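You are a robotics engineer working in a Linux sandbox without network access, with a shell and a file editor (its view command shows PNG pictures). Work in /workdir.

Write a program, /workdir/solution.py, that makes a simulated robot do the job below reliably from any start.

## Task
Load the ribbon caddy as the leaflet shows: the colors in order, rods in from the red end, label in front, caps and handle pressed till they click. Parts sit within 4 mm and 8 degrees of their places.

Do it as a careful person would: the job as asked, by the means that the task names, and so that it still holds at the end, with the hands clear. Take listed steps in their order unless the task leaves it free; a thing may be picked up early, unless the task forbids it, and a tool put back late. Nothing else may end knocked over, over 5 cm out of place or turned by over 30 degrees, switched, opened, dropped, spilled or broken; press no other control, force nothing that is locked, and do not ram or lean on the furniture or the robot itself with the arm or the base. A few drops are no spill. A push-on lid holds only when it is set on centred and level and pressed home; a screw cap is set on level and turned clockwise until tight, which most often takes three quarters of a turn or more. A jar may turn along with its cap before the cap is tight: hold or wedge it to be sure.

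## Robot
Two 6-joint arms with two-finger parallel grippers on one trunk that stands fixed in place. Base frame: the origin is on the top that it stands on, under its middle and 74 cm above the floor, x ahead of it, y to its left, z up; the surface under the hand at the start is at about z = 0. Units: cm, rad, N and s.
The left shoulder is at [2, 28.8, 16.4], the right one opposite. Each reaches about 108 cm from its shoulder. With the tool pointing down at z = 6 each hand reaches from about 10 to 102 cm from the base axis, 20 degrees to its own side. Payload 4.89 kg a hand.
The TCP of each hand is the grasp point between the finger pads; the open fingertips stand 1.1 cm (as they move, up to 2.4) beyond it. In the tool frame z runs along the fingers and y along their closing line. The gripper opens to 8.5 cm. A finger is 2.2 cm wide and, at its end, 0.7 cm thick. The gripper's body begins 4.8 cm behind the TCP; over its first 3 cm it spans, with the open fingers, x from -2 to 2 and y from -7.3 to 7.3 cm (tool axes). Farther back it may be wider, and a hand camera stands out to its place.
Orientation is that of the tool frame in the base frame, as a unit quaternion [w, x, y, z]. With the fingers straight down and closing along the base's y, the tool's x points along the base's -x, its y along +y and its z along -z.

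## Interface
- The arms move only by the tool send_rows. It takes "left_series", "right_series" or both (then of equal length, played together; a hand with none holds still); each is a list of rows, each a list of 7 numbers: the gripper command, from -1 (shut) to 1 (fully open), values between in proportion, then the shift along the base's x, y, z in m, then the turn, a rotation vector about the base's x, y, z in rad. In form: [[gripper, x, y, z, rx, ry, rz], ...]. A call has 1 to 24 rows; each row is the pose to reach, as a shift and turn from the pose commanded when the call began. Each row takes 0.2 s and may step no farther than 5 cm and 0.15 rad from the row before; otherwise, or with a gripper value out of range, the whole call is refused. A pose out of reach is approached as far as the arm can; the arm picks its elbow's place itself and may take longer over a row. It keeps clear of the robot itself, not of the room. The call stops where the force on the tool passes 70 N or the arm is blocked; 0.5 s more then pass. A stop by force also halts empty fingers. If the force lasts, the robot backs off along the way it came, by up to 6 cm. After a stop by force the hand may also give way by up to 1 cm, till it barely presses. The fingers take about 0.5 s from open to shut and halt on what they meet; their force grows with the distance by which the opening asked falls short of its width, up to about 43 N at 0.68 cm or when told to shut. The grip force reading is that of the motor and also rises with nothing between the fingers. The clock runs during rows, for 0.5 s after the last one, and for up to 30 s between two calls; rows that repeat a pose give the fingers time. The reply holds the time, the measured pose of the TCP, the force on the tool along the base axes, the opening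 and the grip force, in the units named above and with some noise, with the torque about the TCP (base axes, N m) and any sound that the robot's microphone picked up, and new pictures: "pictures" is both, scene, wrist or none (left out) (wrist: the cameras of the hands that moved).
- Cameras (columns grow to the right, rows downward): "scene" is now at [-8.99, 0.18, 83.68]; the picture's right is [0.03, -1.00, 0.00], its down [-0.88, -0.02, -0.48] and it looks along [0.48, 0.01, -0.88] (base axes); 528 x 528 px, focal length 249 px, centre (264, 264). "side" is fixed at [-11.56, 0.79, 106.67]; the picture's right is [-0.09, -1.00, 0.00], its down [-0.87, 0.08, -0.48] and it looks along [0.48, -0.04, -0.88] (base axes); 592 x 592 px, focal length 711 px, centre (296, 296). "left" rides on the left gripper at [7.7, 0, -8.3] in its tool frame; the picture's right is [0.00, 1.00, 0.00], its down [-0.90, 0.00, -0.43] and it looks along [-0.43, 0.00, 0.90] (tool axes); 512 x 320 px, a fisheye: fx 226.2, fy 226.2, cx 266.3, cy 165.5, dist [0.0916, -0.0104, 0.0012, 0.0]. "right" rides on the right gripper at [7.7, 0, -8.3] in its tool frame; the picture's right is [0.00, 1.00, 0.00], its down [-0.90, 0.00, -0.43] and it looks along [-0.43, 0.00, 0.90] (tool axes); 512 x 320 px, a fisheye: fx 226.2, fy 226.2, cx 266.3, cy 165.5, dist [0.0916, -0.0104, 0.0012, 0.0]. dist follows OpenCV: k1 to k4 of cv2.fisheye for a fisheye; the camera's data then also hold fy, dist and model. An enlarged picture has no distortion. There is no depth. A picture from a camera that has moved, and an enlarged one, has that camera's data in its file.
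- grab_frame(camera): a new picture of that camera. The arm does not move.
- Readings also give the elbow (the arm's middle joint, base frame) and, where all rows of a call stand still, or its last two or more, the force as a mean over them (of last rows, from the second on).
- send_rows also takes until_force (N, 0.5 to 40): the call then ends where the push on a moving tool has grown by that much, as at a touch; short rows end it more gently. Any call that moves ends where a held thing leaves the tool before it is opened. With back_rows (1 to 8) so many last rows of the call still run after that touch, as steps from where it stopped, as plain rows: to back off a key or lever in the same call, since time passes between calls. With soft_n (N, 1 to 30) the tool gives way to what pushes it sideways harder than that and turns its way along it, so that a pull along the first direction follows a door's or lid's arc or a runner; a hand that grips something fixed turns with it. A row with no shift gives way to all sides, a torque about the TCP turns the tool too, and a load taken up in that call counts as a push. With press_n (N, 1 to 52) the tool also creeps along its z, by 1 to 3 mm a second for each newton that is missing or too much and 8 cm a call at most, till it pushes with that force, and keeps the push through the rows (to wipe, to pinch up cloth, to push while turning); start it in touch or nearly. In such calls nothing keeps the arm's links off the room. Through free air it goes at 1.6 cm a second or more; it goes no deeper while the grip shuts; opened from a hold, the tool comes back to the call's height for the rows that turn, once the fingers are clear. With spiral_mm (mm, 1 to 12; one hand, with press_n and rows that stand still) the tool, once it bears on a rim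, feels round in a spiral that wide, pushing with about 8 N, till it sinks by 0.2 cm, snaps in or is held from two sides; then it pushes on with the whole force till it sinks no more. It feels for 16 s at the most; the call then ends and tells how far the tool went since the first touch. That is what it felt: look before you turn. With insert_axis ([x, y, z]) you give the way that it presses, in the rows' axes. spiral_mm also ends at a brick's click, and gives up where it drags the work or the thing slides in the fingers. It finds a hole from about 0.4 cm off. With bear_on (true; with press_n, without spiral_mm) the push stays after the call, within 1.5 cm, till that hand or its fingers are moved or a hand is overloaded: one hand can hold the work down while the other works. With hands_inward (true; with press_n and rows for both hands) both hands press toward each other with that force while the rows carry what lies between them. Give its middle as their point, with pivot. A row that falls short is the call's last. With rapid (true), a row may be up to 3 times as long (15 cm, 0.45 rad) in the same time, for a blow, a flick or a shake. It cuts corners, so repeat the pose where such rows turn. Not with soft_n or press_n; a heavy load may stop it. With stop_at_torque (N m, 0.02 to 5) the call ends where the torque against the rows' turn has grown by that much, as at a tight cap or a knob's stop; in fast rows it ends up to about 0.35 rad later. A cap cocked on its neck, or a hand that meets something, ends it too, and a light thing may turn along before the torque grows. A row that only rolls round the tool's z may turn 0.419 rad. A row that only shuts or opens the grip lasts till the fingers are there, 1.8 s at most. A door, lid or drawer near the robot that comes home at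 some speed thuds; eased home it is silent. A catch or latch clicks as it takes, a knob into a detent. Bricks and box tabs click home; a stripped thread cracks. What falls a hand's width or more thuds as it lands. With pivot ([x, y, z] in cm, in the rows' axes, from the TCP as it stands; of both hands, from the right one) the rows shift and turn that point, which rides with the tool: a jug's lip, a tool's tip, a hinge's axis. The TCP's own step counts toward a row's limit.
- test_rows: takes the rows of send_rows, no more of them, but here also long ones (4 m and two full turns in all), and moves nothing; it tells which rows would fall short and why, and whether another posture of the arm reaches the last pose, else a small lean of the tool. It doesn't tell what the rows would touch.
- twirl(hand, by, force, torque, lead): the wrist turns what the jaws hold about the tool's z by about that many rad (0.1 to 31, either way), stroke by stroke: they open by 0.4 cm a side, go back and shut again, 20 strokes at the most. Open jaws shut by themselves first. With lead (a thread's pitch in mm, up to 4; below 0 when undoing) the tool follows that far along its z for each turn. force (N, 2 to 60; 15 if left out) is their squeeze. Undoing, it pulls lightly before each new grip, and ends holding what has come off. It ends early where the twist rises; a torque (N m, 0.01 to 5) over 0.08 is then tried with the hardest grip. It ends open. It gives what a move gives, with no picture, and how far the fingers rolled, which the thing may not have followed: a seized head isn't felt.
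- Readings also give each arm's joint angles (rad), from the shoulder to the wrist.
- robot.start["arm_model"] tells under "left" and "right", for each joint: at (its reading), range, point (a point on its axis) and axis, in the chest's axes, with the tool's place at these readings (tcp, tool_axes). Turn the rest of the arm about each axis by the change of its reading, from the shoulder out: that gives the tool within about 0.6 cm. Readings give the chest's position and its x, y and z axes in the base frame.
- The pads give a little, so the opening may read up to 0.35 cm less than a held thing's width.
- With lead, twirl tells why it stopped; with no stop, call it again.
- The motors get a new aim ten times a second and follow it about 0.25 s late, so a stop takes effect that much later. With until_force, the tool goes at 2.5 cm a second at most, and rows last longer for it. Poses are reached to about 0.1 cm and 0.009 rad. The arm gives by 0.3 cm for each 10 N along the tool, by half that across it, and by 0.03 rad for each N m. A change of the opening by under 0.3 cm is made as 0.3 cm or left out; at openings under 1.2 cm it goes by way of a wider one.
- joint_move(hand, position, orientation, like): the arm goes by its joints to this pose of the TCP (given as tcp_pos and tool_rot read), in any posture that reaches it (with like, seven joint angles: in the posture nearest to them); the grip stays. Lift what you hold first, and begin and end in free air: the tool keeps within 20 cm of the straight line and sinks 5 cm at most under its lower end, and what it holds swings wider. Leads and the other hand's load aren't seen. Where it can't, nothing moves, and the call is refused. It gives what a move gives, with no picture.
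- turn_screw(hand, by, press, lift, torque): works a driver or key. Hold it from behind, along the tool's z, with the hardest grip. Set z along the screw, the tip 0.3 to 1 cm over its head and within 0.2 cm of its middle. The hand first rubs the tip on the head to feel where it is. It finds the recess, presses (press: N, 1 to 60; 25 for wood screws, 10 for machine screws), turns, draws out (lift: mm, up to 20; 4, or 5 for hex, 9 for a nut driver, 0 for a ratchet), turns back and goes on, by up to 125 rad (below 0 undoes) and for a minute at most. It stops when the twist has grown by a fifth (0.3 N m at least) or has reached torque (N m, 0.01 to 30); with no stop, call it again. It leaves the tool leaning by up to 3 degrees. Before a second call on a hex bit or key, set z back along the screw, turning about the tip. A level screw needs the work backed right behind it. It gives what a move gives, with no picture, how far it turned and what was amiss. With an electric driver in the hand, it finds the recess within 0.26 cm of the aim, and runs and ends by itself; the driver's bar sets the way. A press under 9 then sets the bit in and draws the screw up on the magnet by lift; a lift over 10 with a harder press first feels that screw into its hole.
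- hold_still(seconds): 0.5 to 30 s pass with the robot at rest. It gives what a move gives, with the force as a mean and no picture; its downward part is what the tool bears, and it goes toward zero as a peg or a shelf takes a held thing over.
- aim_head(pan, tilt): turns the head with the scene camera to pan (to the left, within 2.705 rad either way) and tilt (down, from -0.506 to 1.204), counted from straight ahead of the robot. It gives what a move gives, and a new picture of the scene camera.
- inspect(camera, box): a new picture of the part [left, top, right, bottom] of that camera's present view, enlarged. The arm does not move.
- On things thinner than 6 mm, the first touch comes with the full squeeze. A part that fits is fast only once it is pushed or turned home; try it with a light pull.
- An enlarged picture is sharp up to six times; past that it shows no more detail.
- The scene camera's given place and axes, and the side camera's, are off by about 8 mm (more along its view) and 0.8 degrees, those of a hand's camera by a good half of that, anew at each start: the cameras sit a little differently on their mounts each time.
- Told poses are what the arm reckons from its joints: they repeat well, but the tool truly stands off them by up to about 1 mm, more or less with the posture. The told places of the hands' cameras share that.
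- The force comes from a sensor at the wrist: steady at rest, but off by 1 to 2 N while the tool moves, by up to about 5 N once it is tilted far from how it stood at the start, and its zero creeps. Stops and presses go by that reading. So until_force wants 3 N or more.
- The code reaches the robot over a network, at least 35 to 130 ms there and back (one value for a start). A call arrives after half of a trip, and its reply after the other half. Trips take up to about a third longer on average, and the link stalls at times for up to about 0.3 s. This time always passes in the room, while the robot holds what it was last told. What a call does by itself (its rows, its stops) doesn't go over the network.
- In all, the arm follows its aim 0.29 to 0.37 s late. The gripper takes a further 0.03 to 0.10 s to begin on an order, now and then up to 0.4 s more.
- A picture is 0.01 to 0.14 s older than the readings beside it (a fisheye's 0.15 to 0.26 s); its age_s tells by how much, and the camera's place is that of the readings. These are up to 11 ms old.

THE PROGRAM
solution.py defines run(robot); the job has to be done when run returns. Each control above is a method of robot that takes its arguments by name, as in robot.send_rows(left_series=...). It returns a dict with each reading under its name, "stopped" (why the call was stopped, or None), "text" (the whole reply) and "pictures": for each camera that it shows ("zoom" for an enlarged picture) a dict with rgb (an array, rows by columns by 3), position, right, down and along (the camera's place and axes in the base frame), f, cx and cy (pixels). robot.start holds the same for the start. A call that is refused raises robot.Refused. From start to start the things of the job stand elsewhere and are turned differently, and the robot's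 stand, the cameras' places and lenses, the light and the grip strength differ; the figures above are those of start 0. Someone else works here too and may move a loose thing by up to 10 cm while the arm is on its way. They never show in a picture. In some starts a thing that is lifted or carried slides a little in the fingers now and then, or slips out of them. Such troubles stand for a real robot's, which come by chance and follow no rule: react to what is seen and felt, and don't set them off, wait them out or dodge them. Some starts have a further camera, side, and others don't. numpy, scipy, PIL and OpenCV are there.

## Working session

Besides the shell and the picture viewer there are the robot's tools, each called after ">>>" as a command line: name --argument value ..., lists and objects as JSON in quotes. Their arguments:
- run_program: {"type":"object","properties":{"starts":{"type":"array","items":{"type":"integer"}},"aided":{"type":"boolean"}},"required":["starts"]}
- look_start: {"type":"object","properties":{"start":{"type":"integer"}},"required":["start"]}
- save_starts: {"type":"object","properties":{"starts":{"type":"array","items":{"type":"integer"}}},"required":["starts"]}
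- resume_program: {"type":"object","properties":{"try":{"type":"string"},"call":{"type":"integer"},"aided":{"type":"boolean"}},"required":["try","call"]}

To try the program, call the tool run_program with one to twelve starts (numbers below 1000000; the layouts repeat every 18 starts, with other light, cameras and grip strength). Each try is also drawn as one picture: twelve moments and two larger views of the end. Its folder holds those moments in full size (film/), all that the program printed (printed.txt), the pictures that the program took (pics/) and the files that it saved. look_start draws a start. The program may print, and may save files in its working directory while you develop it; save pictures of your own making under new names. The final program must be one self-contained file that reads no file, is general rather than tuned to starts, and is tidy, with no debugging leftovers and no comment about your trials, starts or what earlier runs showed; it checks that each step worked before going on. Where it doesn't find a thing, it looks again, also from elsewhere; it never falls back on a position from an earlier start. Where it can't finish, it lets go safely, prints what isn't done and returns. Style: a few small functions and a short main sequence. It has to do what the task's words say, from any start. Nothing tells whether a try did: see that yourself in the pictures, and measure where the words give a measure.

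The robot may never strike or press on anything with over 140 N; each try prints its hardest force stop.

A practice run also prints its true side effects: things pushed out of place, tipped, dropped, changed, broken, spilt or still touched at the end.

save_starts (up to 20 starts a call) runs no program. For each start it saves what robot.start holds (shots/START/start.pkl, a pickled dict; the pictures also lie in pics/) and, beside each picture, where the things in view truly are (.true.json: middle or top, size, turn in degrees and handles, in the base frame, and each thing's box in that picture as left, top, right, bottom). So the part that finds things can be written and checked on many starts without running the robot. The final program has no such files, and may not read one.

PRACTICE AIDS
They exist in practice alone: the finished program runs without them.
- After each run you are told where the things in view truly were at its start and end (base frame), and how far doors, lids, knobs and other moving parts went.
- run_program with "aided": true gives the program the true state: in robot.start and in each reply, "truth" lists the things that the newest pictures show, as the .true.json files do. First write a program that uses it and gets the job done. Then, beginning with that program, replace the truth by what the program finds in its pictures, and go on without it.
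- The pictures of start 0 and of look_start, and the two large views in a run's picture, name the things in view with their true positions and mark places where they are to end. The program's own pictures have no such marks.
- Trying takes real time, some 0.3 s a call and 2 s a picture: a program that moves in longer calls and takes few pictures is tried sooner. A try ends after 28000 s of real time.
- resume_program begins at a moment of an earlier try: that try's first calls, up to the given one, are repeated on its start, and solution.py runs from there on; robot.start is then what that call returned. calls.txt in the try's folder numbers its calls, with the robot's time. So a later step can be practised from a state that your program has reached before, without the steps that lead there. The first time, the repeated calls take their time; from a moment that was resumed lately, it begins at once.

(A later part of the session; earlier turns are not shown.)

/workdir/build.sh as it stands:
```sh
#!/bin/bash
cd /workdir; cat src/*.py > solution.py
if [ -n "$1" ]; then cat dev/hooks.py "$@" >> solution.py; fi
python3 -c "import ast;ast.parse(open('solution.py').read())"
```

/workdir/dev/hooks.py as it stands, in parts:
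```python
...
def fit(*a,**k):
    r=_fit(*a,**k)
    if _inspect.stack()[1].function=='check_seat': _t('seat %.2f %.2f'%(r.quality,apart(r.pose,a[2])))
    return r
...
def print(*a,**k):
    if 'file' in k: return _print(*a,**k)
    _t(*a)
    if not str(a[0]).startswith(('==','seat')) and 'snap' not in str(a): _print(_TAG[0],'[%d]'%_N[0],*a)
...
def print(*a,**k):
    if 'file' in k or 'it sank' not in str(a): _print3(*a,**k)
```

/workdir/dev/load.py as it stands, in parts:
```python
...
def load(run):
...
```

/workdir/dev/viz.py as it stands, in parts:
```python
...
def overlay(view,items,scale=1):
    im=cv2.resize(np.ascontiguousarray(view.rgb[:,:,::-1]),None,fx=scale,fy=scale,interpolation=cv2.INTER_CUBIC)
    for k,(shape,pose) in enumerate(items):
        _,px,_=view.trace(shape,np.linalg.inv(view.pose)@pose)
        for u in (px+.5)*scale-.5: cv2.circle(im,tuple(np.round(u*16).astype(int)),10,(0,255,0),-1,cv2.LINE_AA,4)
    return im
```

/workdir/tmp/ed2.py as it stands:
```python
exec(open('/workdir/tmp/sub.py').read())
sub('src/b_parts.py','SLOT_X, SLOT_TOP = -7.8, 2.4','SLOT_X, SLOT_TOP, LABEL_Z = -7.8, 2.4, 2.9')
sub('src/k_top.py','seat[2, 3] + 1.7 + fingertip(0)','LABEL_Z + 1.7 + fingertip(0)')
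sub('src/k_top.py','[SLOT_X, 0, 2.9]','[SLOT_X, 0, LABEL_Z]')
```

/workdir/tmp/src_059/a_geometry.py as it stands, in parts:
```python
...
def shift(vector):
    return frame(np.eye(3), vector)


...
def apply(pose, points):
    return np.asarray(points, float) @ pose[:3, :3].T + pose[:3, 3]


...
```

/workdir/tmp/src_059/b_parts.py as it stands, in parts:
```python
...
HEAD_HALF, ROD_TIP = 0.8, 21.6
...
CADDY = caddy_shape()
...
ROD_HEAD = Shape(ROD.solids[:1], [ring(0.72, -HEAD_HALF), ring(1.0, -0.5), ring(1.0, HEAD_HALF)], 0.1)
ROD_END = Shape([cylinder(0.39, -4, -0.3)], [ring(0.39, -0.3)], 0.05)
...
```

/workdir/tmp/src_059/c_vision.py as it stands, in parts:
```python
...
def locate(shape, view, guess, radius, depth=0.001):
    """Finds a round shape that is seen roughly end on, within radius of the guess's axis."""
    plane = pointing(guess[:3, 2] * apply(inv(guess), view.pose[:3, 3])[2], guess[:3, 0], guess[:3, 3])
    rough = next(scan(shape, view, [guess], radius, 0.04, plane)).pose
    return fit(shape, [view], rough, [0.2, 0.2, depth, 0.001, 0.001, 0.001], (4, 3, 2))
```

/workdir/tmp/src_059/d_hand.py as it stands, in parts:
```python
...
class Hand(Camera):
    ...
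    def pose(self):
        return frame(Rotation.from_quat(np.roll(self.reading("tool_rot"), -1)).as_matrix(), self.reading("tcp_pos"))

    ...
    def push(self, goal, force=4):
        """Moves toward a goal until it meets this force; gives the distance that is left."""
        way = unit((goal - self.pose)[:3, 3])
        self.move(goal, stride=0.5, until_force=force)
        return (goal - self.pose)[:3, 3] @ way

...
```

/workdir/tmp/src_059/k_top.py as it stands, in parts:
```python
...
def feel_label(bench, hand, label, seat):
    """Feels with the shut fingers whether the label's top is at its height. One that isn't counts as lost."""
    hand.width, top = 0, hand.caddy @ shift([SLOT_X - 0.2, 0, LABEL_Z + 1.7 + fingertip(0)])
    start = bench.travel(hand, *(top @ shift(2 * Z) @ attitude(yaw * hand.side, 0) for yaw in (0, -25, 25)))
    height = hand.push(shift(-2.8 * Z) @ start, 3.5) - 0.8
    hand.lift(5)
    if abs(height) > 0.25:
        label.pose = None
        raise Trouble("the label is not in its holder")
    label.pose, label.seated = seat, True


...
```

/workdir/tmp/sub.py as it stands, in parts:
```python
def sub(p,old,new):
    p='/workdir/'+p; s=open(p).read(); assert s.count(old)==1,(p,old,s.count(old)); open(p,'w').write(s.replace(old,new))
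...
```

>>> run_program --starts '[500,501,502,503,504,505,506,507,508,509,510,511]'

```text
start 500: the program ran to its end; ended at 1051 s after 591 calls; force stops 0; side effects: none; picture: runs/059_start500/film.png
truly, at the start (base frame, cm): purple satin reel middle [29.5, -14.6, 1.7], turned -31.0 degrees; blue satin reel middle [33.0, 19.3, 1.7], turned -90.0 degrees; green satin reel middle [23.6, -22.5, 1.7], turned 0.0 degrees; yellow satin reel middle [43.6, 21.5, 1.7], turned 8.0 degrees; black satin reel middle [40.7, -17.8, 1.7], turned 0.0 degrees; white satin reel middle [36.1, 32.9, 1.7], turned 105.0 degrees; pink satin reel middle [39.9, -31.2, 1.4], turned 176.0 degrees; red satin reel middle [43.7, 31.6, 1.7], turned -109.0 degrees; orange satin reel middle [48.1, -27.0, 1.4], turned 109.0 degrees; brown satin reel middle [19.5, 33.2, 1.7], turned 64.0 degrees; red headed rod middle [23.6, 2.1, 2.4], turned -180.0 degrees; red headed rod middle [20.0, 2.1, 2.4], turned -180.0 degrees; caddy label middle [23.0, -15.2, 2.8], turned -90.0 degrees; white rod cap middle [23.0, 17.3, 1.6], turned -90.0 degrees; white rod cap middle [23.0, 21.8, 1.6], turned -90.0 degrees; caddy handle middle [44.7, 2.3, 1.5], turned -90.0 degrees
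truly, at the end (base frame, cm): purple satin reel middle [38.3, 8.7, 4.6], turned 1.0 degrees; blue satin reel middle [38.4, 5.4, 4.6], turned -179.0 degrees; green satin reel middle [38.4, 2.1, 4.6], turned 1.0 degrees; yellow satin reel middle [38.5, -1.2, 4.6], turned 1.0 degrees; black satin reel middle [38.5, -4.5, 4.6], turned 1.0 degrees; white satin reel middle [30.7, 8.6, 4.6], turned -179.0 degrees; pink satin reel middle [30.8, 5.2, 4.6], turned -179.0 degrees; red satin reel middle [30.8, 2.0, 4.6], turned -179.0 degrees; orange satin reel middle [30.9, -1.4, 4.6], turned -179.0 degrees; brown satin reel middle [30.9, -4.6, 4.6], turned -179.0 degrees; red headed rod middle [38.3, 1.9, 4.5], turned -179.0 degrees; red headed rod middle [30.8, 1.8, 4.5], turned -179.0 degrees; caddy label middle [26.8, 1.9, 2.9], turned -89.0 degrees; white rod cap middle [38.1, 12.9, 4.5], turned -179.0 degrees; white rod cap middle [30.6, 12.8, 4.5], turned -179.0 degrees; caddy handle middle [34.6, 2.1, 10.7], turned -89.0 degrees
clicks 3

start 501: the program ran to its end; ended at 1090 s after 658 calls; force stops 0; side effects: none; picture: runs/059_start501/film.png
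truly, at the start (base frame, cm): purple satin reel middle [31.3, -12.4, 1.7], turned 69.0 degrees; blue satin reel middle [30.2, 19.9, 1.7], turned 55.0 degrees; green satin reel middle [16.5, -29.0, 1.3], turned -116.0 degrees; yellow satin reel middle [43.2, 23.9, 1.7], turned 3.0 degrees; black satin reel middle [42.9, -17.2, 1.7], turned 27.0 degrees; white satin reel middle [34.2, 29.8, 1.7], turned -15.0 degrees; pink satin reel middle [34.3, -31.6, 1.4], turned 79.0 degrees; red satin reel middle [45.5, 36.2, 1.4], turned 153.0 degrees; orange satin reel middle [58.1, -25.5, 0.9], turned -49.0 degrees; brown satin reel middle [21.6, 32.3, 1.7], turned -81.0 degrees; red headed rod middle [23.6, 2.1, 2.4], turned -180.0 degrees; red headed rod middle [20.0, 2.1, 2.4], turned -180.0 degrees; caddy label middle [23.0, -15.2, 2.8], turned -90.0 degrees; white rod cap middle [23.0, 17.3, 1.6], turned -90.0 degrees; white rod cap middle [23.0, 21.8, 1.6], turned -90.0 degrees; caddy handle middle [44.7, 2.3, 1.5], turned -90.0 degrees
truly, at the end (base frame, cm): purple satin reel middle [38.7, 9.0, 4.6], turned 0.0 degrees; blue satin reel middle [38.7, 5.7, 4.6], turned 0.0 degrees; green satin reel middle [38.7, 2.4, 4.6], turned 0.0 degrees; yellow satin reel middle [38.7, -0.9, 4.6], turned 0.0 degrees; black satin reel middle [38.7, -4.2, 4.6], turned 0.0 degrees; white satin reel middle [31.1, 9.0, 4.6], turned 0.0 degrees; pink satin reel middle [31.1, 5.7, 4.6], turned 180.0 degrees; red satin reel middle [31.1, 2.4, 4.6], turned 179.0 degrees; orange satin reel middle [31.1, -0.9, 4.6], turned 0.0 degrees; brown satin reel middle [31.1, -4.2, 4.6], turned 0.0 degrees; red headed rod middle [38.6, 2.2, 4.5], turned 180.0 degrees; red headed rod middle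 [31.1, 2.2, 4.5], turned -180.0 degrees; caddy label middle [27.1, 2.4, 2.9], turned -90.0 degrees; white rod cap middle [38.6, 13.2, 4.5], turned 180.0 degrees; white rod cap middle [31.1, 13.2, 4.5], turned -180.0 degrees; caddy handle middle [34.9, 2.4, 10.7], turned -90.0 degrees
clicks 3

start 502: the program ran to its end; ended at 1181 s after 682 calls; force stops 0; side effects: none; picture: runs/059_start502/film.png
truly, at the start (base frame, cm): purple satin reel middle [32.4, -18.1, 1.7], turned -102.0 degrees; blue satin reel middle [32.7, 17.8, 1.7], turned -70.0 degrees; green satin reel middle [20.6, -29.1, 1.7], turned -87.0 degrees; yellow satin reel middle [44.3, 20.6, 1.7], turned 59.0 degrees; black satin reel middle [42.0, -14.2, 1.7], turned -90.0 degrees; white satin reel middle [32.0, 32.8, 1.7], turned 39.0 degrees; pink satin reel middle [47.6, -25.3, 1.5], turned -88.0 degrees; red satin reel middle [40.9, 33.8, 1.7], turned 52.0 degrees; orange satin reel middle [40.4, -21.3, 1.7], turned 166.0 degrees; brown satin reel middle [16.4, 19.7, 1.3], turned 120.0 degrees; red headed rod middle [23.6, 2.1, 2.4], turned -180.0 degrees; red headed rod middle [20.0, 2.1, 2.4], turned -180.0 degrees; caddy label middle [23.0, -15.2, 2.8], turned -90.0 degrees; white rod cap middle [23.0, 17.3, 1.6], turned -90.0 degrees; white rod cap middle [24.4, 23.0, 1.6], turned -29.0 degrees; caddy handle middle [44.7, 2.3, 1.5], turned -90.0 degrees
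truly, at the end (base frame, cm): purple satin reel middle [38.9, 10.2, 4.6], turned 0.0 degrees; blue satin reel middle [38.9, 6.9, 4.6], turned 0.0 degrees; green satin reel middle [38.9, 3.5, 4.6], turned 180.0 degrees; yellow satin reel middle [38.9, 0.3, 4.6], turned 0.0 degrees; black satin reel middle [38.9, -3.0, 4.6], turned 0.0 degrees; white satin reel middle [31.3, 10.2, 4.6], turned 0.0 degrees; pink satin reel middle [31.3, 6.9, 4.6], turned 0.0 degrees; red satin reel middle [31.3, 3.6, 4.6], turned 0.0 degrees; orange satin reel middle [31.3, 0.2, 4.6], turned 180.0 degrees; brown satin reel middle [31.3, -3.1, 4.6], turned 0.0 degrees; red headed rod middle [31.3, 3.4, 4.5], turned 180.0 degrees; red headed rod middle [38.9, 3.4, 4.5], turned 180.0 degrees; caddy label middle [27.3, 3.6, 2.9], turned -90.0 degrees; white rod cap middle [31.3, 14.4, 4.5], turned 180.0 degrees; white rod cap middle [39.0, 14.4, 4.5], turned 180.0 degrees; caddy handle middle [35.1, 3.6, 10.7], turned -90.0 degrees
rod0 [427] Trying again: the rod does not go in.
clicks 3

start 503: the program ran to its end; ended at 1020 s after 606 calls; force stops 0; side effects: none; picture: runs/059_start503/film.png
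truly, at the start (base frame, cm): purple satin reel middle [33.0, -14.7, 1.7], turned -90.0 degrees; blue satin reel middle [30.8, 21.0, 1.7], turned -156.0 degrees; green satin reel middle [22.4, -30.5, 1.5], turned -135.0 degrees; yellow satin reel middle [42.0, 18.8, 1.7], turned -90.0 degrees; black satin reel middle [39.7, -12.0, 1.7], turned -98.0 degrees; white satin reel middle [32.6, 34.2, 1.7], turned 149.0 degrees; pink satin reel middle [48.4, -24.3, 1.4], turned 177.0 degrees; red satin reel middle [47.7, 33.2, 1.4], turned -4.0 degrees; orange satin reel middle [32.1, -22.1, 1.7], turned 7.0 degrees; brown satin reel middle [44.1, 26.0, 1.7], turned 17.0 degrees; red headed rod middle [23.6, 2.1, 2.4], turned -180.0 degrees; red headed rod middle [20.0, 2.1, 2.4], turned -180.0 degrees; caddy label middle [23.0, -15.2, 2.8], turned -90.0 degrees; white rod cap middle [23.0, 17.3, 1.6], turned -90.0 degrees; white rod cap middle [23.0, 21.8, 1.6], turned -90.0 degrees; caddy handle middle [44.7, 2.3, 1.5], turned -90.0 degrees
truly, at the end (base frame, cm): purple satin reel middle [38.7, 9.0, 4.6], turned 0.0 degrees; blue satin reel middle [38.6, 5.7, 4.6], turned 180.0 degrees; green satin reel middle [38.6, 2.3, 4.6], turned 0.0 degrees; yellow satin reel middle [38.6, -0.9, 4.6], turned 180.0 degrees; black satin reel middle [38.6, -4.2, 4.6], turned 0.0 degrees; white satin reel middle [31.1, 9.0, 4.6], turned 180.0 degrees; pink satin reel middle [31.0, 5.7, 4.6], turned 180.0 degrees; red satin reel middle [31.0, 2.4, 4.6], turned 0.0 degrees; orange satin reel middle [31.0, -0.9, 4.6], turned 0.0 degrees; brown satin reel middle [31.0, -4.2, 4.6], turned 0.0 degrees; red headed rod middle [38.6, 2.1, 4.5], turned 180.0 degrees; red headed rod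 middle [31.0, 2.2, 4.5], turned -180.0 degrees; caddy label middle [27.0, 2.4, 2.9], turned -90.0 degrees; white rod cap middle [31.0, 13.2, 4.5], turned -180.0 degrees; white rod cap middle [38.6, 13.2, 4.5], turned 180.0 degrees; caddy handle middle [34.8, 2.4, 10.7], turned -90.0 degrees
clicks 3

start 504: the program ran to its end; ended at 1010 s after 598 calls; force stops 0; side effects: none; picture: runs/059_start504/film.png
truly, at the start (base frame, cm): purple satin reel middle [28.0, -19.7, 1.7], turned -90.0 degrees; blue satin reel middle [29.0, 15.3, 1.7], turned 73.0 degrees; green satin reel middle [30.9, -34.4, 1.7], turned 121.0 degrees; yellow satin reel middle [37.0, 13.8, 1.7], turned -90.0 degrees; black satin reel middle [39.3, -22.6, 1.7], turned 45.0 degrees; white satin reel middle [14.7, 28.5, 1.7], turned 116.0 degrees; pink satin reel middle [40.7, -31.3, 1.7], turned -138.0 degrees; red satin reel middle [36.6, 30.7, 1.4], turned -134.0 degrees; orange satin reel middle [25.4, -26.2, 1.7], turned -87.0 degrees; brown satin reel middle [43.3, 22.6, 1.4], turned -172.0 degrees; red headed rod middle [18.6, -2.9, 2.4], turned -180.0 degrees; red headed rod middle [15.0, -2.9, 2.4], turned -180.0 degrees; caddy label middle [18.0, -20.2, 2.8], turned -90.0 degrees; white rod cap middle [18.0, 12.3, 1.6], turned -90.0 degrees; white rod cap middle [17.0, 17.0, 1.6], turned 149.0 degrees; caddy handle middle [39.7, -2.7, 1.5], turned -90.0 degrees
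truly, at the end (base frame, cm): purple satin reel middle [33.9, 3.9, 4.6], turned 1.0 degrees; blue satin reel middle [34.0, 0.6, 4.6], turned 1.0 degrees; green satin reel middle [34.0, -2.7, 4.6], turned -179.0 degrees; yellow satin reel middle [34.0, -6.1, 4.6], turned -179.0 degrees; black satin reel middle [34.1, -9.3, 4.6], turned 1.0 degrees; white satin reel middle [26.3, 3.9, 4.6], turned 1.0 degrees; pink satin reel middle [26.4, 0.5, 4.6], turned -179.0 degrees; red satin reel middle [26.4, -2.8, 4.6], turned -179.0 degrees; orange satin reel middle [26.4, -6.1, 4.6], turned 1.0 degrees; brown satin reel middle [26.5, -9.4, 4.6], turned -179.0 degrees; red headed rod middle [33.9, -3.0, 4.5], turned -179.0 degrees; red headed rod middle [26.4, -3.0, 4.5], turned -179.0 degrees; caddy label middle [22.4, -2.9, 2.9], turned -89.0 degrees; white rod cap middle [33.8, 8.1, 4.5], turned -179.0 degrees; white rod cap middle [26.3, 8.0, 4.5], turned 0.0 degrees; caddy handle middle [30.2, -2.8, 10.7], turned -89.0 degrees
clicks 3

start 505: the program ran to its end; ended at 1157 s after 644 calls; force stops 0; side effects: none; picture: runs/059_start505/film.png
truly, at the start (base frame, cm): purple satin reel middle [31.9, -15.1, 1.7], turned -135.0 degrees; blue satin reel middle [34.9, 19.2, 1.7], turned -20.0 degrees; green satin reel middle [24.6, -29.6, 1.7], turned 39.0 degrees; yellow satin reel middle [42.0, 18.8, 1.7], turned -90.0 degrees; black satin reel middle [44.5, -12.8, 1.7], turned -63.0 degrees; white satin reel middle [30.3, 27.1, 1.7], turned -81.0 degrees; pink satin reel middle [17.6, -16.7, 1.5], turned 154.0 degrees; red satin reel middle [25.6, 35.9, 1.4], turned -178.0 degrees; orange satin reel middle [33.5, -29.0, 1.7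], turned 101.0 degrees; brown satin reel middle [16.4, 25.9, 1.3], turned 24.0 degrees; red headed rod middle [23.6, 2.1, 2.4], turned -180.0 degrees; red headed rod middle [20.0, 2.1, 2.4], turned -180.0 degrees; caddy label middle [23.0, -15.2, 2.8], turned -90.0 degrees; white rod cap middle [23.0, 17.3, 1.6], turned -90.0 degrees; white rod cap middle [23.0, 21.8, 1.6], turned -90.0 degrees; caddy handle middle [44.7, 2.3, 1.5], turned -90.0 degrees
truly, at the end (base frame, cm): purple satin reel middle [38.5, 9.0, 4.6], turned 180.0 degrees; blue satin reel middle [38.5, 5.7, 4.6], turned 0.0 degrees; green satin reel middle [38.5, 2.3, 4.6], turned 0.0 degrees; yellow satin reel middle [38.5, -1.0, 4.6], turned 180.0 degrees; black satin reel middle [38.5, -4.2, 4.6], turned 0.0 degrees; white satin reel middle [30.9, 9.0, 4.6], turned 180.0 degrees; pink satin reel middle [30.9, 5.6, 4.6], turned 0.0 degrees; red satin reel middle [30.9, 2.4, 4.6], turned 0.0 degrees; orange satin reel middle [30.9, -0.9, 4.6], turned 180.0 degrees; brown satin reel middle [30.9, -4.2, 4.6], turned 180.0 degrees; red headed rod middle [38.5, 2.1, 4.5], turned 180.0 degrees; red headed rod middle [30.9, 2.1, 4.5], turned 180.0 degrees; caddy label middle [26.9, 2.4, 2.9], turned -90.0 degrees; white rod cap middle [30.9, 13.2, 4.5], turned 180.0 degrees; white rod cap middle [38.5, 13.2, 4.5], turned 180.0 degrees; caddy handle middle [34.7, 2.4, 10.7], turned -90.0 degrees
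clicks 3

start 506: the program ran to its end; ended at 1148 s after 665 calls; force stops 0; side effects: none; picture: runs/059_start506/film.png
truly, at the start (base frame, cm): purple satin reel middle [33.0, -14.7, 1.7], turned -90.0 degrees; blue satin reel middle [33.3, 24.0, 1.7], turned -70.0 degrees; green satin reel middle [18.0, -29.0, 1.6], turned -160.0 degrees; yellow satin reel middle [42.0, 18.8, 1.7], turned -90.0 degrees; black satin reel middle [43.7, -14.4, 1.7], turned 44.0 degrees; white satin reel middle [29.0, 36.3, 1.3], turned 109.0 degrees; pink satin reel middle [17.8, -19.8, 1.5], turned 62.0 degrees; red satin reel middle [46.2, 29.3, 1.7], turned -30.0 degrees; orange satin reel middle [45.2, -28.4, 1.7], turned 56.0 degrees; brown satin reel middle [19.8, 35.2, 1.5], turned -54.0 degrees; red headed rod middle [23.6, 2.1, 2.4], turned -180.0 degrees; red headed rod middle [20.0, 2.1, 2.4], turned -180.0 degrees; caddy label middle [23.0, -15.2, 2.8], turned -90.0 degrees; white rod cap middle [23.0, 17.3, 1.6], turned -90.0 degrees; white rod cap middle [23.0, 21.8, 1.6], turned -90.0 degrees; caddy handle middle [44.7, 2.3, 1.5], turned -90.0 degrees
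truly, at the end (base frame, cm): purple satin reel middle [38.5, 8.9, 4.6], turned 0.0 degrees; blue satin reel middle [38.5, 5.6, 4.6], turned 180.0 degrees; green satin reel middle [38.5, 2.3, 4.6], turned 0.0 degrees; yellow satin reel middle [38.5, -1.0, 4.6], turned 180.0 degrees; black satin reel middle [38.5, -4.3, 4.6], turned 0.0 degrees; white satin reel middle [30.9, 9.0, 4.6], turned 180.0 degrees; pink satin reel middle [30.9, 5.6, 4.6], turned 0.0 degrees; red satin reel middle [30.9, 2.3, 4.6], turned 0.0 degrees; orange satin reel middle [30.9, -1.0, 4.6], turned 0.0 degrees; brown satin reel middle [30.9, -4.3, 4.6], turned 0.0 degrees; red headed rod middle [38.4, 2.1, 4.5], turned 180.0 degrees; red headed rod middle [30.9, 2.1, 4.5], turned 180.0 degrees; caddy label middle [26.9, 2.3, 2.9], turned -90.0 degrees; white rod cap middle [31.0, 13.1, 4.5], turned 180.0 degrees; white rod cap middle [38.5, 13.1, 4.5], turned 180.0 degrees; caddy handle middle [34.7, 2.3, 10.7], turned -90.0 degrees
brown reel [246] Trying again: the left hand missed the brown reel.
red reel [336]   [336] sound [('heard', 'thud')]
red reel [336]   [336] stopped stopped in row 7 (right hand): the held thing left the tool; the commanded pose is now the measured one
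red reel [338] Trying again: the right hand was stopped: stopped in row 7 (right hand): the held thing left the tool; the commanded pose is now the measured one.
clicks 3

start 507: the program ran to its end; ended at 1313 s after 756 calls; force stops 0; side effects: none; picture: runs/059_start507/film.png
truly, at the start (base frame, cm): purple satin reel middle [30.8, -14.4, 1.7], turned -2.0 degrees; blue satin reel middle [33.0, 19.3, 1.7], turned -90.0 degrees; green satin reel middle [16.8, -30.3, 1.4], turned -117.0 degrees; yellow satin reel middle [42.0, 18.8, 1.7], turned -90.0 degrees; black satin reel middle [40.7, -16.7, 1.7], turned -63.0 degrees; white satin reel middle [16.6, 26.9, 1.4], turned -84.0 degrees; pink satin reel middle [19.0, -21.7, 1.7], turned 4.0 degrees; red satin reel middle [36.6, 30.1, 1.7], turned -33.0 degrees; orange satin reel middle [29.7, -28.0, 1.7], turned -44.0 degrees; brown satin reel middle [26.6, 30.8, 1.7], turned -5.0 degrees; red headed rod middle [23.6, 2.1, 2.4], turned -180.0 degrees; red headed rod middle [20.0, 2.1, 2.4], turned -180.0 degrees; caddy label middle [23.0, -15.2, 2.8], turned -90.0 degrees; white rod cap middle [23.0, 17.3, 1.6], turned -90.0 degrees; white rod cap middle [23.0, 21.8, 1.6], turned -90.0 degrees; caddy handle middle [44.7, 2.3, 1.5], turned -90.0 degrees
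truly, at the end (base frame, cm): purple satin reel middle [38.9, 9.0, 4.6], turned 1.0 degrees; blue satin reel middle [38.9, 5.6, 4.6], turned -179.0 degrees; green satin reel middle [39.0, 2.3, 4.6], turned -179.0 degrees; yellow satin reel middle [39.0, -0.9, 4.6], turned -179.0 degrees; black satin reel middle [39.0, -4.2, 4.6], turned 1.0 degrees; white satin reel middle [31.3, 8.9, 4.6], turned 1.0 degrees; pink satin reel middle [31.3, 5.5, 4.6], turned -179.0 degrees; red satin reel middle [31.4, 2.3, 4.6], turned 1.0 degrees; orange satin reel middle [31.4, -1.0, 4.6], turned 1.0 degrees; brown satin reel middle [31.4, -4.3, 4.6], turned 1.0 degrees; red headed rod middle [38.9, 2.1, 4.5], turned -179.0 degrees; red headed rod middle [31.4, 2.1, 4.5], turned -179.0 degrees; caddy label middle [27.4, 2.3, 2.9], turned -89.0 degrees; white rod cap middle [38.8, 13.2, 4.5], turned -179.0 degrees; white rod cap middle [31.2, 13.1, 4.5], turned -179.0 degrees; caddy handle middle [35.2, 2.3, 10.7], turned -89.0 degrees
green reel [145] Trying again: the right hand missed the green reel.
green reel [198] Trying again: there is no free way to grip the green reel.
orange reel [347]   [347] sound [('heard', 'thud')]
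orange reel [347]   [347] stopped stopped in row 4 (left hand): the held thing left the tool; the commanded pose is now the measured one
orange reel [349] Trying again: the left hand was stopped: stopped in row 4 (left hand): the held thing left the tool; the commanded pose is now the measured one.
red reel [400]   [400] sound [('heard', 'thud')]
red reel [400]   [400] stopped stopped in row 12 (left hand): the held thing left the tool; the commanded pose is now the measured one
red reel [402] Trying again: the left hand was stopped: stopped in row 12 (left hand): the held thing left the tool; the commanded pose is now the measured one.
clicks 3

start 508: the program ran to its end; ended at 1095 s after 662 calls; force stops 0; side effects: none; picture: runs/059_start508/film.png
truly, at the start (base frame, cm): purple satin reel middle [26.0, -14.3, 1.7], turned -177.0 degrees; blue satin reel middle [25.4, 19.1, 1.7], turned 23.0 degrees; green satin reel middle [15.3, -26.2, 1.7], turned 45.0 degrees; yellow satin reel middle [33.6, 19.0, 1.7], turned -55.0 degrees; black satin reel middle [35.9, -18.1, 1.7], turned 33.0 degrees; white satin reel middle [33.8, 28.8, 1.7], turned -98.0 degrees; pink satin reel middle [41.1, -26.7, 1.7], turned 91.0 degrees; red satin reel middle [41.6, 34.5, 1.5], turned -101.0 degrees; orange satin reel middle [23.7, -22.9, 1.7], turned -48.0 degrees; brown satin reel middle [16.0, 33.8, 1.7], turned 14.0 degrees; red headed rod middle [18.6, 2.1, 2.4], turned -180.0 degrees; red headed rod middle [15.0, 2.1, 2.4], turned -180.0 degrees; caddy label middle [18.0, -15.2, 2.8], turned -90.0 degrees; white rod cap middle [18.0, 17.3, 1.6], turned -90.0 degrees; white rod cap middle [16.4, 23.3, 1.6], turned -172.0 degrees; caddy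 handle middle [39.7, 2.3, 1.5], turned -90.0 degrees
truly, at the end (base frame, cm): purple satin reel middle [33.8, 8.8, 4.6], turned 180.0 degrees; blue satin reel middle [33.8, 5.5, 4.6], turned 0.0 degrees; green satin reel middle [33.8, 2.2, 4.6], turned 180.0 degrees; yellow satin reel middle [33.8, -1.1, 4.6], turned 0.0 degrees; black satin reel middle [33.8, -4.4, 4.6], turned 0.0 degrees; white satin reel middle [26.2, 8.8, 4.6], turned 180.0 degrees; pink satin reel middle [26.2, 5.4, 4.6], turned 180.0 degrees; red satin reel middle [26.2, 2.2, 4.6], turned 180.0 degrees; orange satin reel middle [26.2, -1.1, 4.6], turned 0.0 degrees; brown satin reel middle [26.2, -4.4, 4.6], turned 180.0 degrees; red headed rod middle [33.7, 1.9, 4.5], turned 180.0 degrees; red headed rod middle [26.1, 1.9, 4.5], turned 180.0 degrees; caddy label middle [22.2, 2.2, 2.9], turned -90.0 degrees; white rod cap middle [33.8, 13.0, 4.5], turned 180.0 degrees; white rod cap middle [26.2, 13.0, 4.5], turned 180.0 degrees; caddy handle middle [30.0, 2.2, 10.7], turned -90.0 degrees
white reel [371] Trying again: the left hand met something on its way to the white reel.
clicks 3

start 509: the program ran to its end; ended at 1021 s after 613 calls; force stops 0; side effects: none; picture: runs/059_start509/film.png
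truly, at the start (base frame, cm): purple satin reel middle [31.9, -16.3, 1.7], turned 87.0 degrees; blue satin reel middle [33.0, 19.3, 1.7], turned -90.0 degrees; green satin reel middle [17.8, -20.1, 1.5], turned -31.0 degrees; yellow satin reel middle [42.0, 18.8, 1.7], turned -90.0 degrees; black satin reel middle [39.8, -16.4, 1.7], turned -68.0 degrees; white satin reel middle [32.5, 29.3, 1.7], turned -90.0 degrees; pink satin reel middle [48.1, -29.2, 1.4], turned 125.0 degrees; red satin reel middle [47.2, 34.3, 1.5], turned 125.0 degrees; orange satin reel middle [30.5, -29.5, 1.7], turned -76.0 degrees; brown satin reel middle [23.5, 28.8, 1.7], turned -90.0 degrees; red headed rod middle [23.6, 2.1, 2.4], turned -180.0 degrees; red headed rod middle [20.0, 2.1, 2.4], turned -180.0 degrees; caddy label middle [23.0, -15.2, 2.8], turned -90.0 degrees; white rod cap middle [23.0, 17.3, 1.6], turned -90.0 degrees; white rod cap middle [23.0, 21.8, 1.6], turned -90.0 degrees; caddy handle middle [44.7, 2.3, 1.5], turned -90.0 degrees
truly, at the end (base frame, cm): purple satin reel middle [38.6, 8.8, 4.6], turned 180.0 degrees; blue satin reel middle [38.6, 5.5, 4.6], turned 180.0 degrees; green satin reel middle [38.6, 2.2, 4.6], turned 180.0 degrees; yellow satin reel middle [38.6, -1.1, 4.6], turned 180.0 degrees; black satin reel middle [38.6, -4.4, 4.6], turned 0.0 degrees; white satin reel middle [31.0, 8.7, 4.6], turned 180.0 degrees; pink satin reel middle [31.0, 5.4, 4.6], turned 180.0 degrees; red satin reel middle [31.0, 2.2, 4.6], turned 180.0 degrees; orange satin reel middle [31.0, -1.2, 4.6], turned 0.0 degrees; brown satin reel middle [31.0, -4.4, 4.6], turned 0.0 degrees; red headed rod middle [38.5, 1.9, 4.5], turned -180.0 degrees; red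 headed rod middle [31.0, 1.9, 4.5], turned -180.0 degrees; caddy label middle [27.0, 2.1, 2.9], turned -90.0 degrees; white rod cap middle [38.5, 13.0, 4.5], turned -180.0 degrees; white rod cap middle [31.0, 13.0, 4.5], turned -180.0 degrees; caddy handle middle [34.8, 2.2, 10.7], turned -90.0 degrees
clicks 3

start 510: the program ran to its end; ended at 1230 s after 684 calls; force stops 0; side effects: none; picture: runs/059_start510/film.png
truly, at the start (base frame, cm): purple satin reel middle [31.5, -8.6, 1.7], turned 94.0 degrees; blue satin reel middle [31.2, 31.5, 1.7], turned 147.0 degrees; green satin reel middle [17.2, -15.3, 1.4], turned 79.0 degrees; yellow satin reel middle [42.0, 28.8, 1.7], turned -90.0 degrees; black satin reel middle [42.7, -6.7, 1.7], turned -109.0 degrees; white satin reel middle [31.0, 41.1, 1.7], turned 65.0 degrees; pink satin reel middle [46.0, -15.1, 1.7], turned 169.0 degrees; red satin reel middle [41.6, 37.2, 1.7], turned -143.0 degrees; orange satin reel middle [31.4, -20.1, 1.6], turned 93.0 degrees; brown satin reel middle [19.9, 41.8, 1.7], turned -176.0 degrees; red headed rod middle [23.6, 12.1, 2.4], turned -180.0 degrees; red headed rod middle [20.0, 12.1, 2.4], turned -180.0 degrees; caddy label middle [23.0, -5.2, 2.8], turned -90.0 degrees; white rod cap middle [24.5, 28.5, 1.6], turned 57.0 degrees; white rod cap middle [24.7, 33.3, 1.6], turned -150.0 degrees; caddy handle middle [44.7, 12.3, 1.5], turned -90.0 degrees
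truly, at the end (base frame, cm): purple satin reel middle [38.4, 18.9, 4.6], turned -179.0 degrees; blue satin reel middle [38.4, 15.7, 4.6], turned -179.0 degrees; green satin reel middle [38.5, 12.3, 4.6], turned -179.0 degrees; yellow satin reel middle [38.5, 9.1, 4.6], turned -179.0 degrees; black satin reel middle [38.6, 5.8, 4.6], turned -179.0 degrees; white satin reel middle [30.8, 18.8, 4.6], turned 1.0 degrees; pink satin reel middle [30.8, 15.5, 4.6], turned -179.0 degrees; red satin reel middle [30.9, 12.2, 4.6], turned -179.0 degrees; orange satin reel middle [30.9, 8.9, 4.6], turned -179.0 degrees; brown satin reel middle [31.0, 5.6, 4.6], turned 1.0 degrees; red headed rod middle [38.4, 12.1, 4.5], turned -179.0 degrees; red headed rod middle [30.9, 12.0, 4.5], turned -179.0 degrees; caddy label middle [26.9, 12.2, 2.9], turned -89.0 degrees; white rod cap middle [30.7, 23.0, 4.5], turned 1.0 degrees; white rod cap middle [38.2, 23.1, 4.5], turned -179.0 degrees; caddy handle middle [34.7, 12.3, 10.7], turned -89.0 degrees
yellow reel [117]   [117] stopped stopped in row 6 (left hand): the held thing left the tool; the commanded pose is now the measured one
yellow reel [119] Trying again: the left hand was stopped: stopped in row 6 (left hand): the held thing left the tool; the commanded pose is now the measured one.
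brown reel [243] Trying again: there is no free way to grip the brown reel.
red reel [349] Trying again: the left hand met something on its way to the red reel.
clicks 3

start 511: the program ran to its end; ended at 1045 s after 589 calls; force stops 0; side effects: none; picture: runs/059_start511/film.png
truly, at the start (base frame, cm): purple satin reel middle [33.0, -14.7, 1.7], turned -90.0 degrees; blue satin reel middle [33.0, 19.3, 1.7], turned -90.0 degrees; green satin reel middle [17.9, -26.0, 1.6], turned -68.0 degrees; yellow satin reel middle [42.1, 20.5, 1.7], turned -93.0 degrees; black satin reel middle [43.8, -17.1, 1.7], turned -115.0 degrees; white satin reel middle [31.6, 35.2, 1.5], turned -64.0 degrees; pink satin reel middle [42.9, -31.5, 1.4], turned -26.0 degrees; red satin reel middle [41.4, 31.9, 1.7], turned 105.0 degrees; orange satin reel middle [27.7, -26.6, 1.7], turned 132.0 degrees; brown satin reel middle [20.8, 27.3, 1.7], turned -169.0 degrees; red headed rod middle [23.6, 2.1, 2.4], turned -180.0 degrees; red headed rod middle [20.0, 2.1, 2.4], turned -180.0 degrees; caddy label middle [23.0, -15.2, 2.8], turned -90.0 degrees; white rod cap middle [24.0, 16.5, 1.6], turned 88.0 degrees; white rod cap middle [24.4, 21.6, 1.6], turned -26.0 degrees; caddy handle middle [44.7, 2.3, 1.5], turned -90.0 degrees
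truly, at the end (base frame, cm): purple satin reel middle [38.7, 9.0, 4.6], turned 0.0 degrees; blue satin reel middle [38.6, 5.6, 4.6], turned 180.0 degrees; green satin reel middle [38.6, 2.3, 4.6], turned 180.0 degrees; yellow satin reel middle [38.6, -1.0, 4.6], turned 180.0 degrees; black satin reel middle [38.6, -4.3, 4.6], turned 180.0 degrees; white satin reel middle [31.1, 8.9, 4.6], turned 0.0 degrees; pink satin reel middle [31.0, 5.6, 4.6], turned 0.0 degrees; red satin reel middle [31.0, 2.3, 4.6], turned 0.0 degrees; orange satin reel middle [31.0, -1.0, 4.6], turned 180.0 degrees; brown satin reel middle [31.0, -4.3, 4.6], turned 0.0 degrees; red headed rod middle [38.6, 2.1, 4.5], turned 180.0 degrees; red headed rod middle [31.0, 2.1, 4.5], turned 180.0 degrees; caddy label middle [27.0, 2.3, 2.9], turned -90.0 degrees; white rod cap middle [38.6, 13.1, 4.5], turned 0.0 degrees; white rod cap middle [31.0, 13.1, 4.5], turned 180.0 degrees; caddy handle middle [34.8, 2.3, 10.7], turned -90.0 degrees
clicks 3
```

```bash
cd /workdir; ./build.sh; grep -h "feel_label" runs/059_start5*/trace.txt | awk '{printf "%s ",$6}'; echo; awk '/== rod0/{p=1} /== rod1/{p=0} p' runs/059_start502/trace.txt | cut -c1-110 | head -50; echo; awk '/== green reel/{p=1} /== blue reel/{p=0} p' runs/059_start507/trace.txt | cut -c1-110 | head -30
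```

```text
0.77 0.73 0.70 0.70 0.67 0.60 0.67 0.67 0.70 0.65 0.63 0.70 
[363] == rod0 call 363 t 646
[366] caddy 0.81 [-0.  0. -0.] -0.01
[378] push right take left 0.14 F [-0.8 -0.7  0.9]
[380] shut right 2.0 31.5 [-0.6, -0.3, 0.4] 4.20
[386] push left brace left -0.03 F [0.2 3.5 3.4]
[387] locate ROD_HEAD 0.67 [-0.    0.22 -0.22]
[387] locate ROD_END 0.85 [0.03 0.   0.25]
[389] push right feel_in left 1.27 F [-0.9  0.3  0.3]
[391] push right feel_in left 1.12 F [-0.1  0.1  0.7]
[393] push right feel_in left 1.03 F [-0.2  0.3 -0.1]
[395] push right feel_in left 0.94 F [0.1 0.4 0.9]
[397] push right feel_in left 0.91 F [-0.3 -0.1  0.1]
[399] push right feel_in left 0.83 F [-0.1  0.2  0. ]
[401] push right feel_in left 0.79 F [-0.2  0.4  0.6]
[403] push right feel_in left 0.73 F [-0.5  0.1  0.4]
[405] push right feel_in left 0.08 F [-0.4  0.4  0.3]
[407] push right feel_in left 17.26 F [-0.2  0.6  0.2]
[409] push right feel_in left 17.20 F [0.1 0.3 0.6]
[411] push right feel_in left 17.12 F [-0.1  0.4  0.6]
[413] push right feel_in left 16.97 F [-0.3  0.6  0.5]
[415] push right feel_in left 16.90 F [-0.5  0.1  0.8]
[417] push right feel_in left 16.78 F [-0.2  0.4  0.3]
[419] push right feel_in left 16.70 F [-0.3  0.6  0.3]
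[422] shut right 1.96 32.1 [-0.6, 0.6, 0.3] 6.80
[425] push right put_down left 4.01 F [-0.2 -0.4  1.8]
[427] Trying again: the rod does not go in.
[434] caddy 0.39 [0.18 0.22 0.  ] -0.04
[434] caddy 0.81 [-0. -0.  0.] -0.00
[439] caddy 0.79 [-0.02  0.01  0.  ] -0.01
[451] push right take left 0.01 F [-0.4 -0.1  0.6]
[453] shut right 1.96 32.0 [0.0, 0.3, 0.4] 3.99
[459] push left brace left 0.05 F [0.6 3.1 3.3]
[460] locate ROD_HEAD 0.67 [-0.04  0.23 -0.13]
[460] locate ROD_END 0.80 [ 0.26 -0.    0.22]
[462] push right feel_in left 0.08 F [0.1 0.2 0.8]
[465] push right feel_in left 0.09 F [-0.6  0.1  0.5]
[466] locate HOLE 0.44 [-0.02 -0.    0.01]
[466] tip [ 0.09 -0.   -0.21]
[468] locate HOLE 0.35 [-0.02  0.    0.03]
[468] tip [-0.01  0.   -0.11]
[469] push right thread left 0.00 F [ 0.1 -0.1  0.7]
[473] seat 0.71 0.20

[134] == green reel call 134 t 265
[141] push right take left 0.08 F [1.  1.3 1. ]
[143] shut right 0.0 28.1 [1.1, 1.0, 0.5] 3.41
[145] Trying again: the right hand missed the green reel.
[152] caddy 0.82 [-0.01 -0.03  0.  ] -0.00
[198] Trying again: there is no free way to grip the green reel.
[205] caddy 0.80 [-0.    0.03  0.  ] 0.01
[217] push right take left -0.05 F [0.7 0.6 0.3]
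[219] shut right 5.02 34.6 [0.6, 0.1, 0.2] 2.72
[225] load right moved [ 0.03  0.01 -0.01] [0.24 0.02 0.07] at [0.59 0.01 1.67]
[228] push left pass_on left -0.08 F [-1.2  1.1  1.7]
[229] shut left 1.79 34.9 [-1.5, 2.7, 2.2] 18.02
[234] caddy 0.75 [0.03 0.03 0.  ] 0.01
[235] load left moved [0.01 0.04 0.  ] [-0.78 -0.06 -0.15] at [0.13 0.04 3.38]
[238] push left feel_in left 0.59 F [-0.9  0.1  0.1]
[241] seat 0.72 0.29
```

View /workdir/runs/059_start507/film.png

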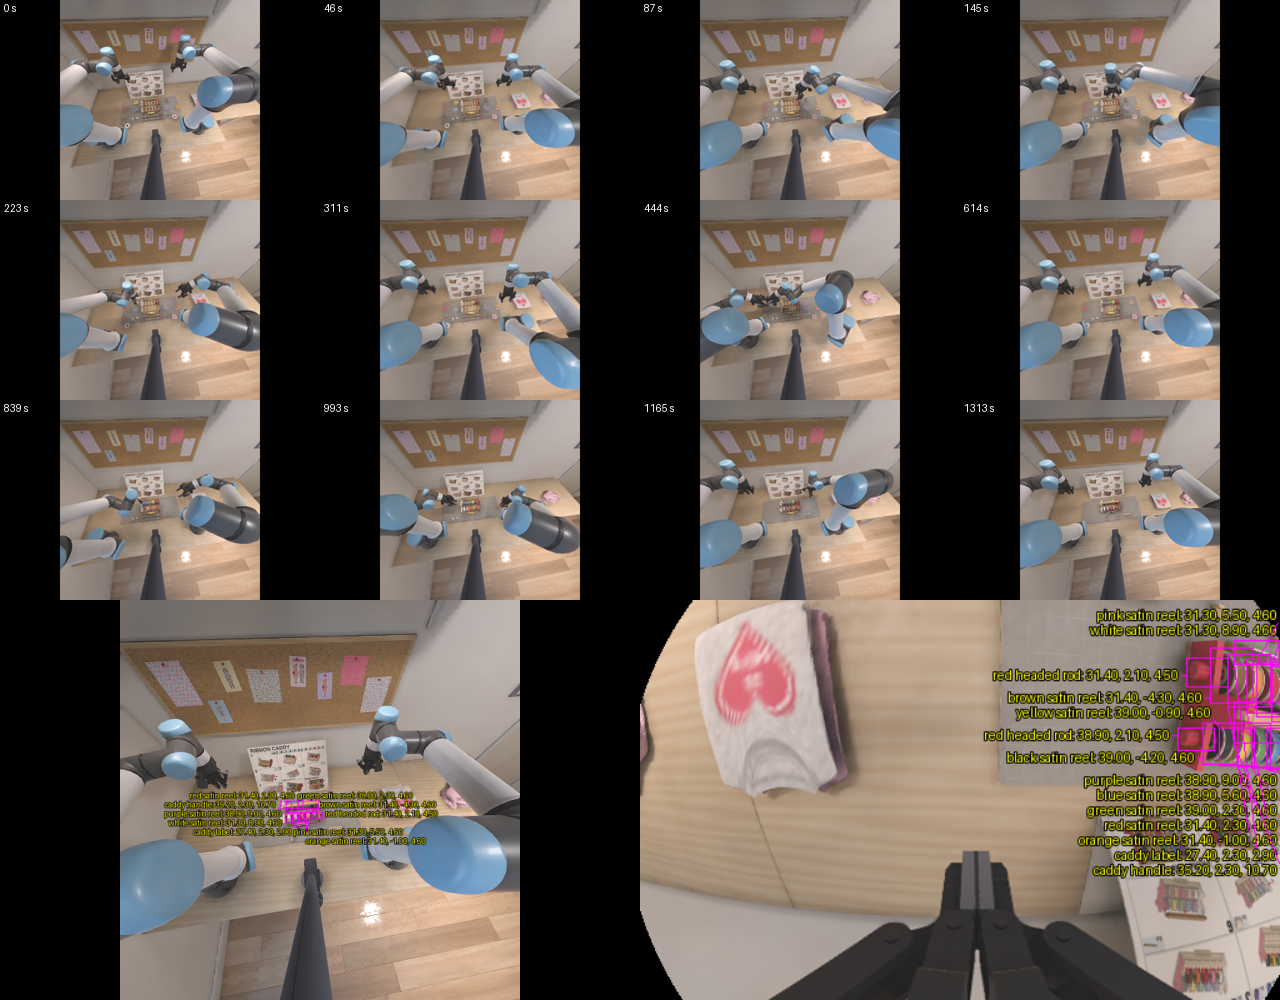

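```bash
cd /workdir && export OMP_NUM_THREADS=1 OPENBLAS_NUM_THREADS=1; python3 - <<'EOF'
exec(open('/workdir/tmp/sub.py').read())
sub('src/k_top.py','height = hand.push(shift(-2.8 * Z) @ start, 3.5) - 0.8','height = hand.push(shift(-2.8 * Z) @ start, 3.5) - 0.7')
EOF
cat > tmp/l9.py <<'EOF'
exec(open('/workdir/dev/load.py').read())
L=load('059_start502'); ims=[]
for d in L['views']:
    if d['tag']!='sight_rod': continue
    v=d['view']; c=d['caddy']; f=fit(CADDY, [v], c, [0.2, 0.001, 0.2, 0.0001, 0.0001, 0.0001])
    rod=d['tools']['right']@d['grips']['right']
    head = locate(ROD_HEAD, v, rod, 1, depth=0.2); B=v.blockers; v.blockers=[]
    tip = locate(ROD_END, v, head.pose @ shift(ROD_TIP * Z), 3)
    print(d['call'],'caddy',c[:3,3],(f.pose-c)[:3,3],f.quality,'tip',apply(inv(f.pose),tip.pose[:3,3]),'head',apply(inv(f.pose),head.pose[:3,3]))
    ims.append(cv2.resize(overlay(v,[(CADDY,f.pose),(ROD_END,tip.pose),(ROD_HEAD,head.pose)],2),(750,750)))
cv2.imwrite('tmp/a.png',np.hstack(ims[:2]))
EOF
python3 tmp/l9.py
```

```text
387 caddy [34.524  2.354  0.066] [-0.  0.  0.] 0.40887716852771255 tip [  3.804 -11.783   3.344] head [  3.755 -33.384   3.185]
460 caddy [34.678  3.583  0.066] [ 0.004 -0.    -0.027] 0.40322714624609163 tip [  3.979 -11.803   3.642] head [  3.775 -33.402   3.303]
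497 caddy [34.668  3.607  0.066] [ 0.    -0.    -0.002] 0.42280300534331594 tip [ -3.791 -11.861   3.259] head [ -3.909 -33.461   3.157]
```

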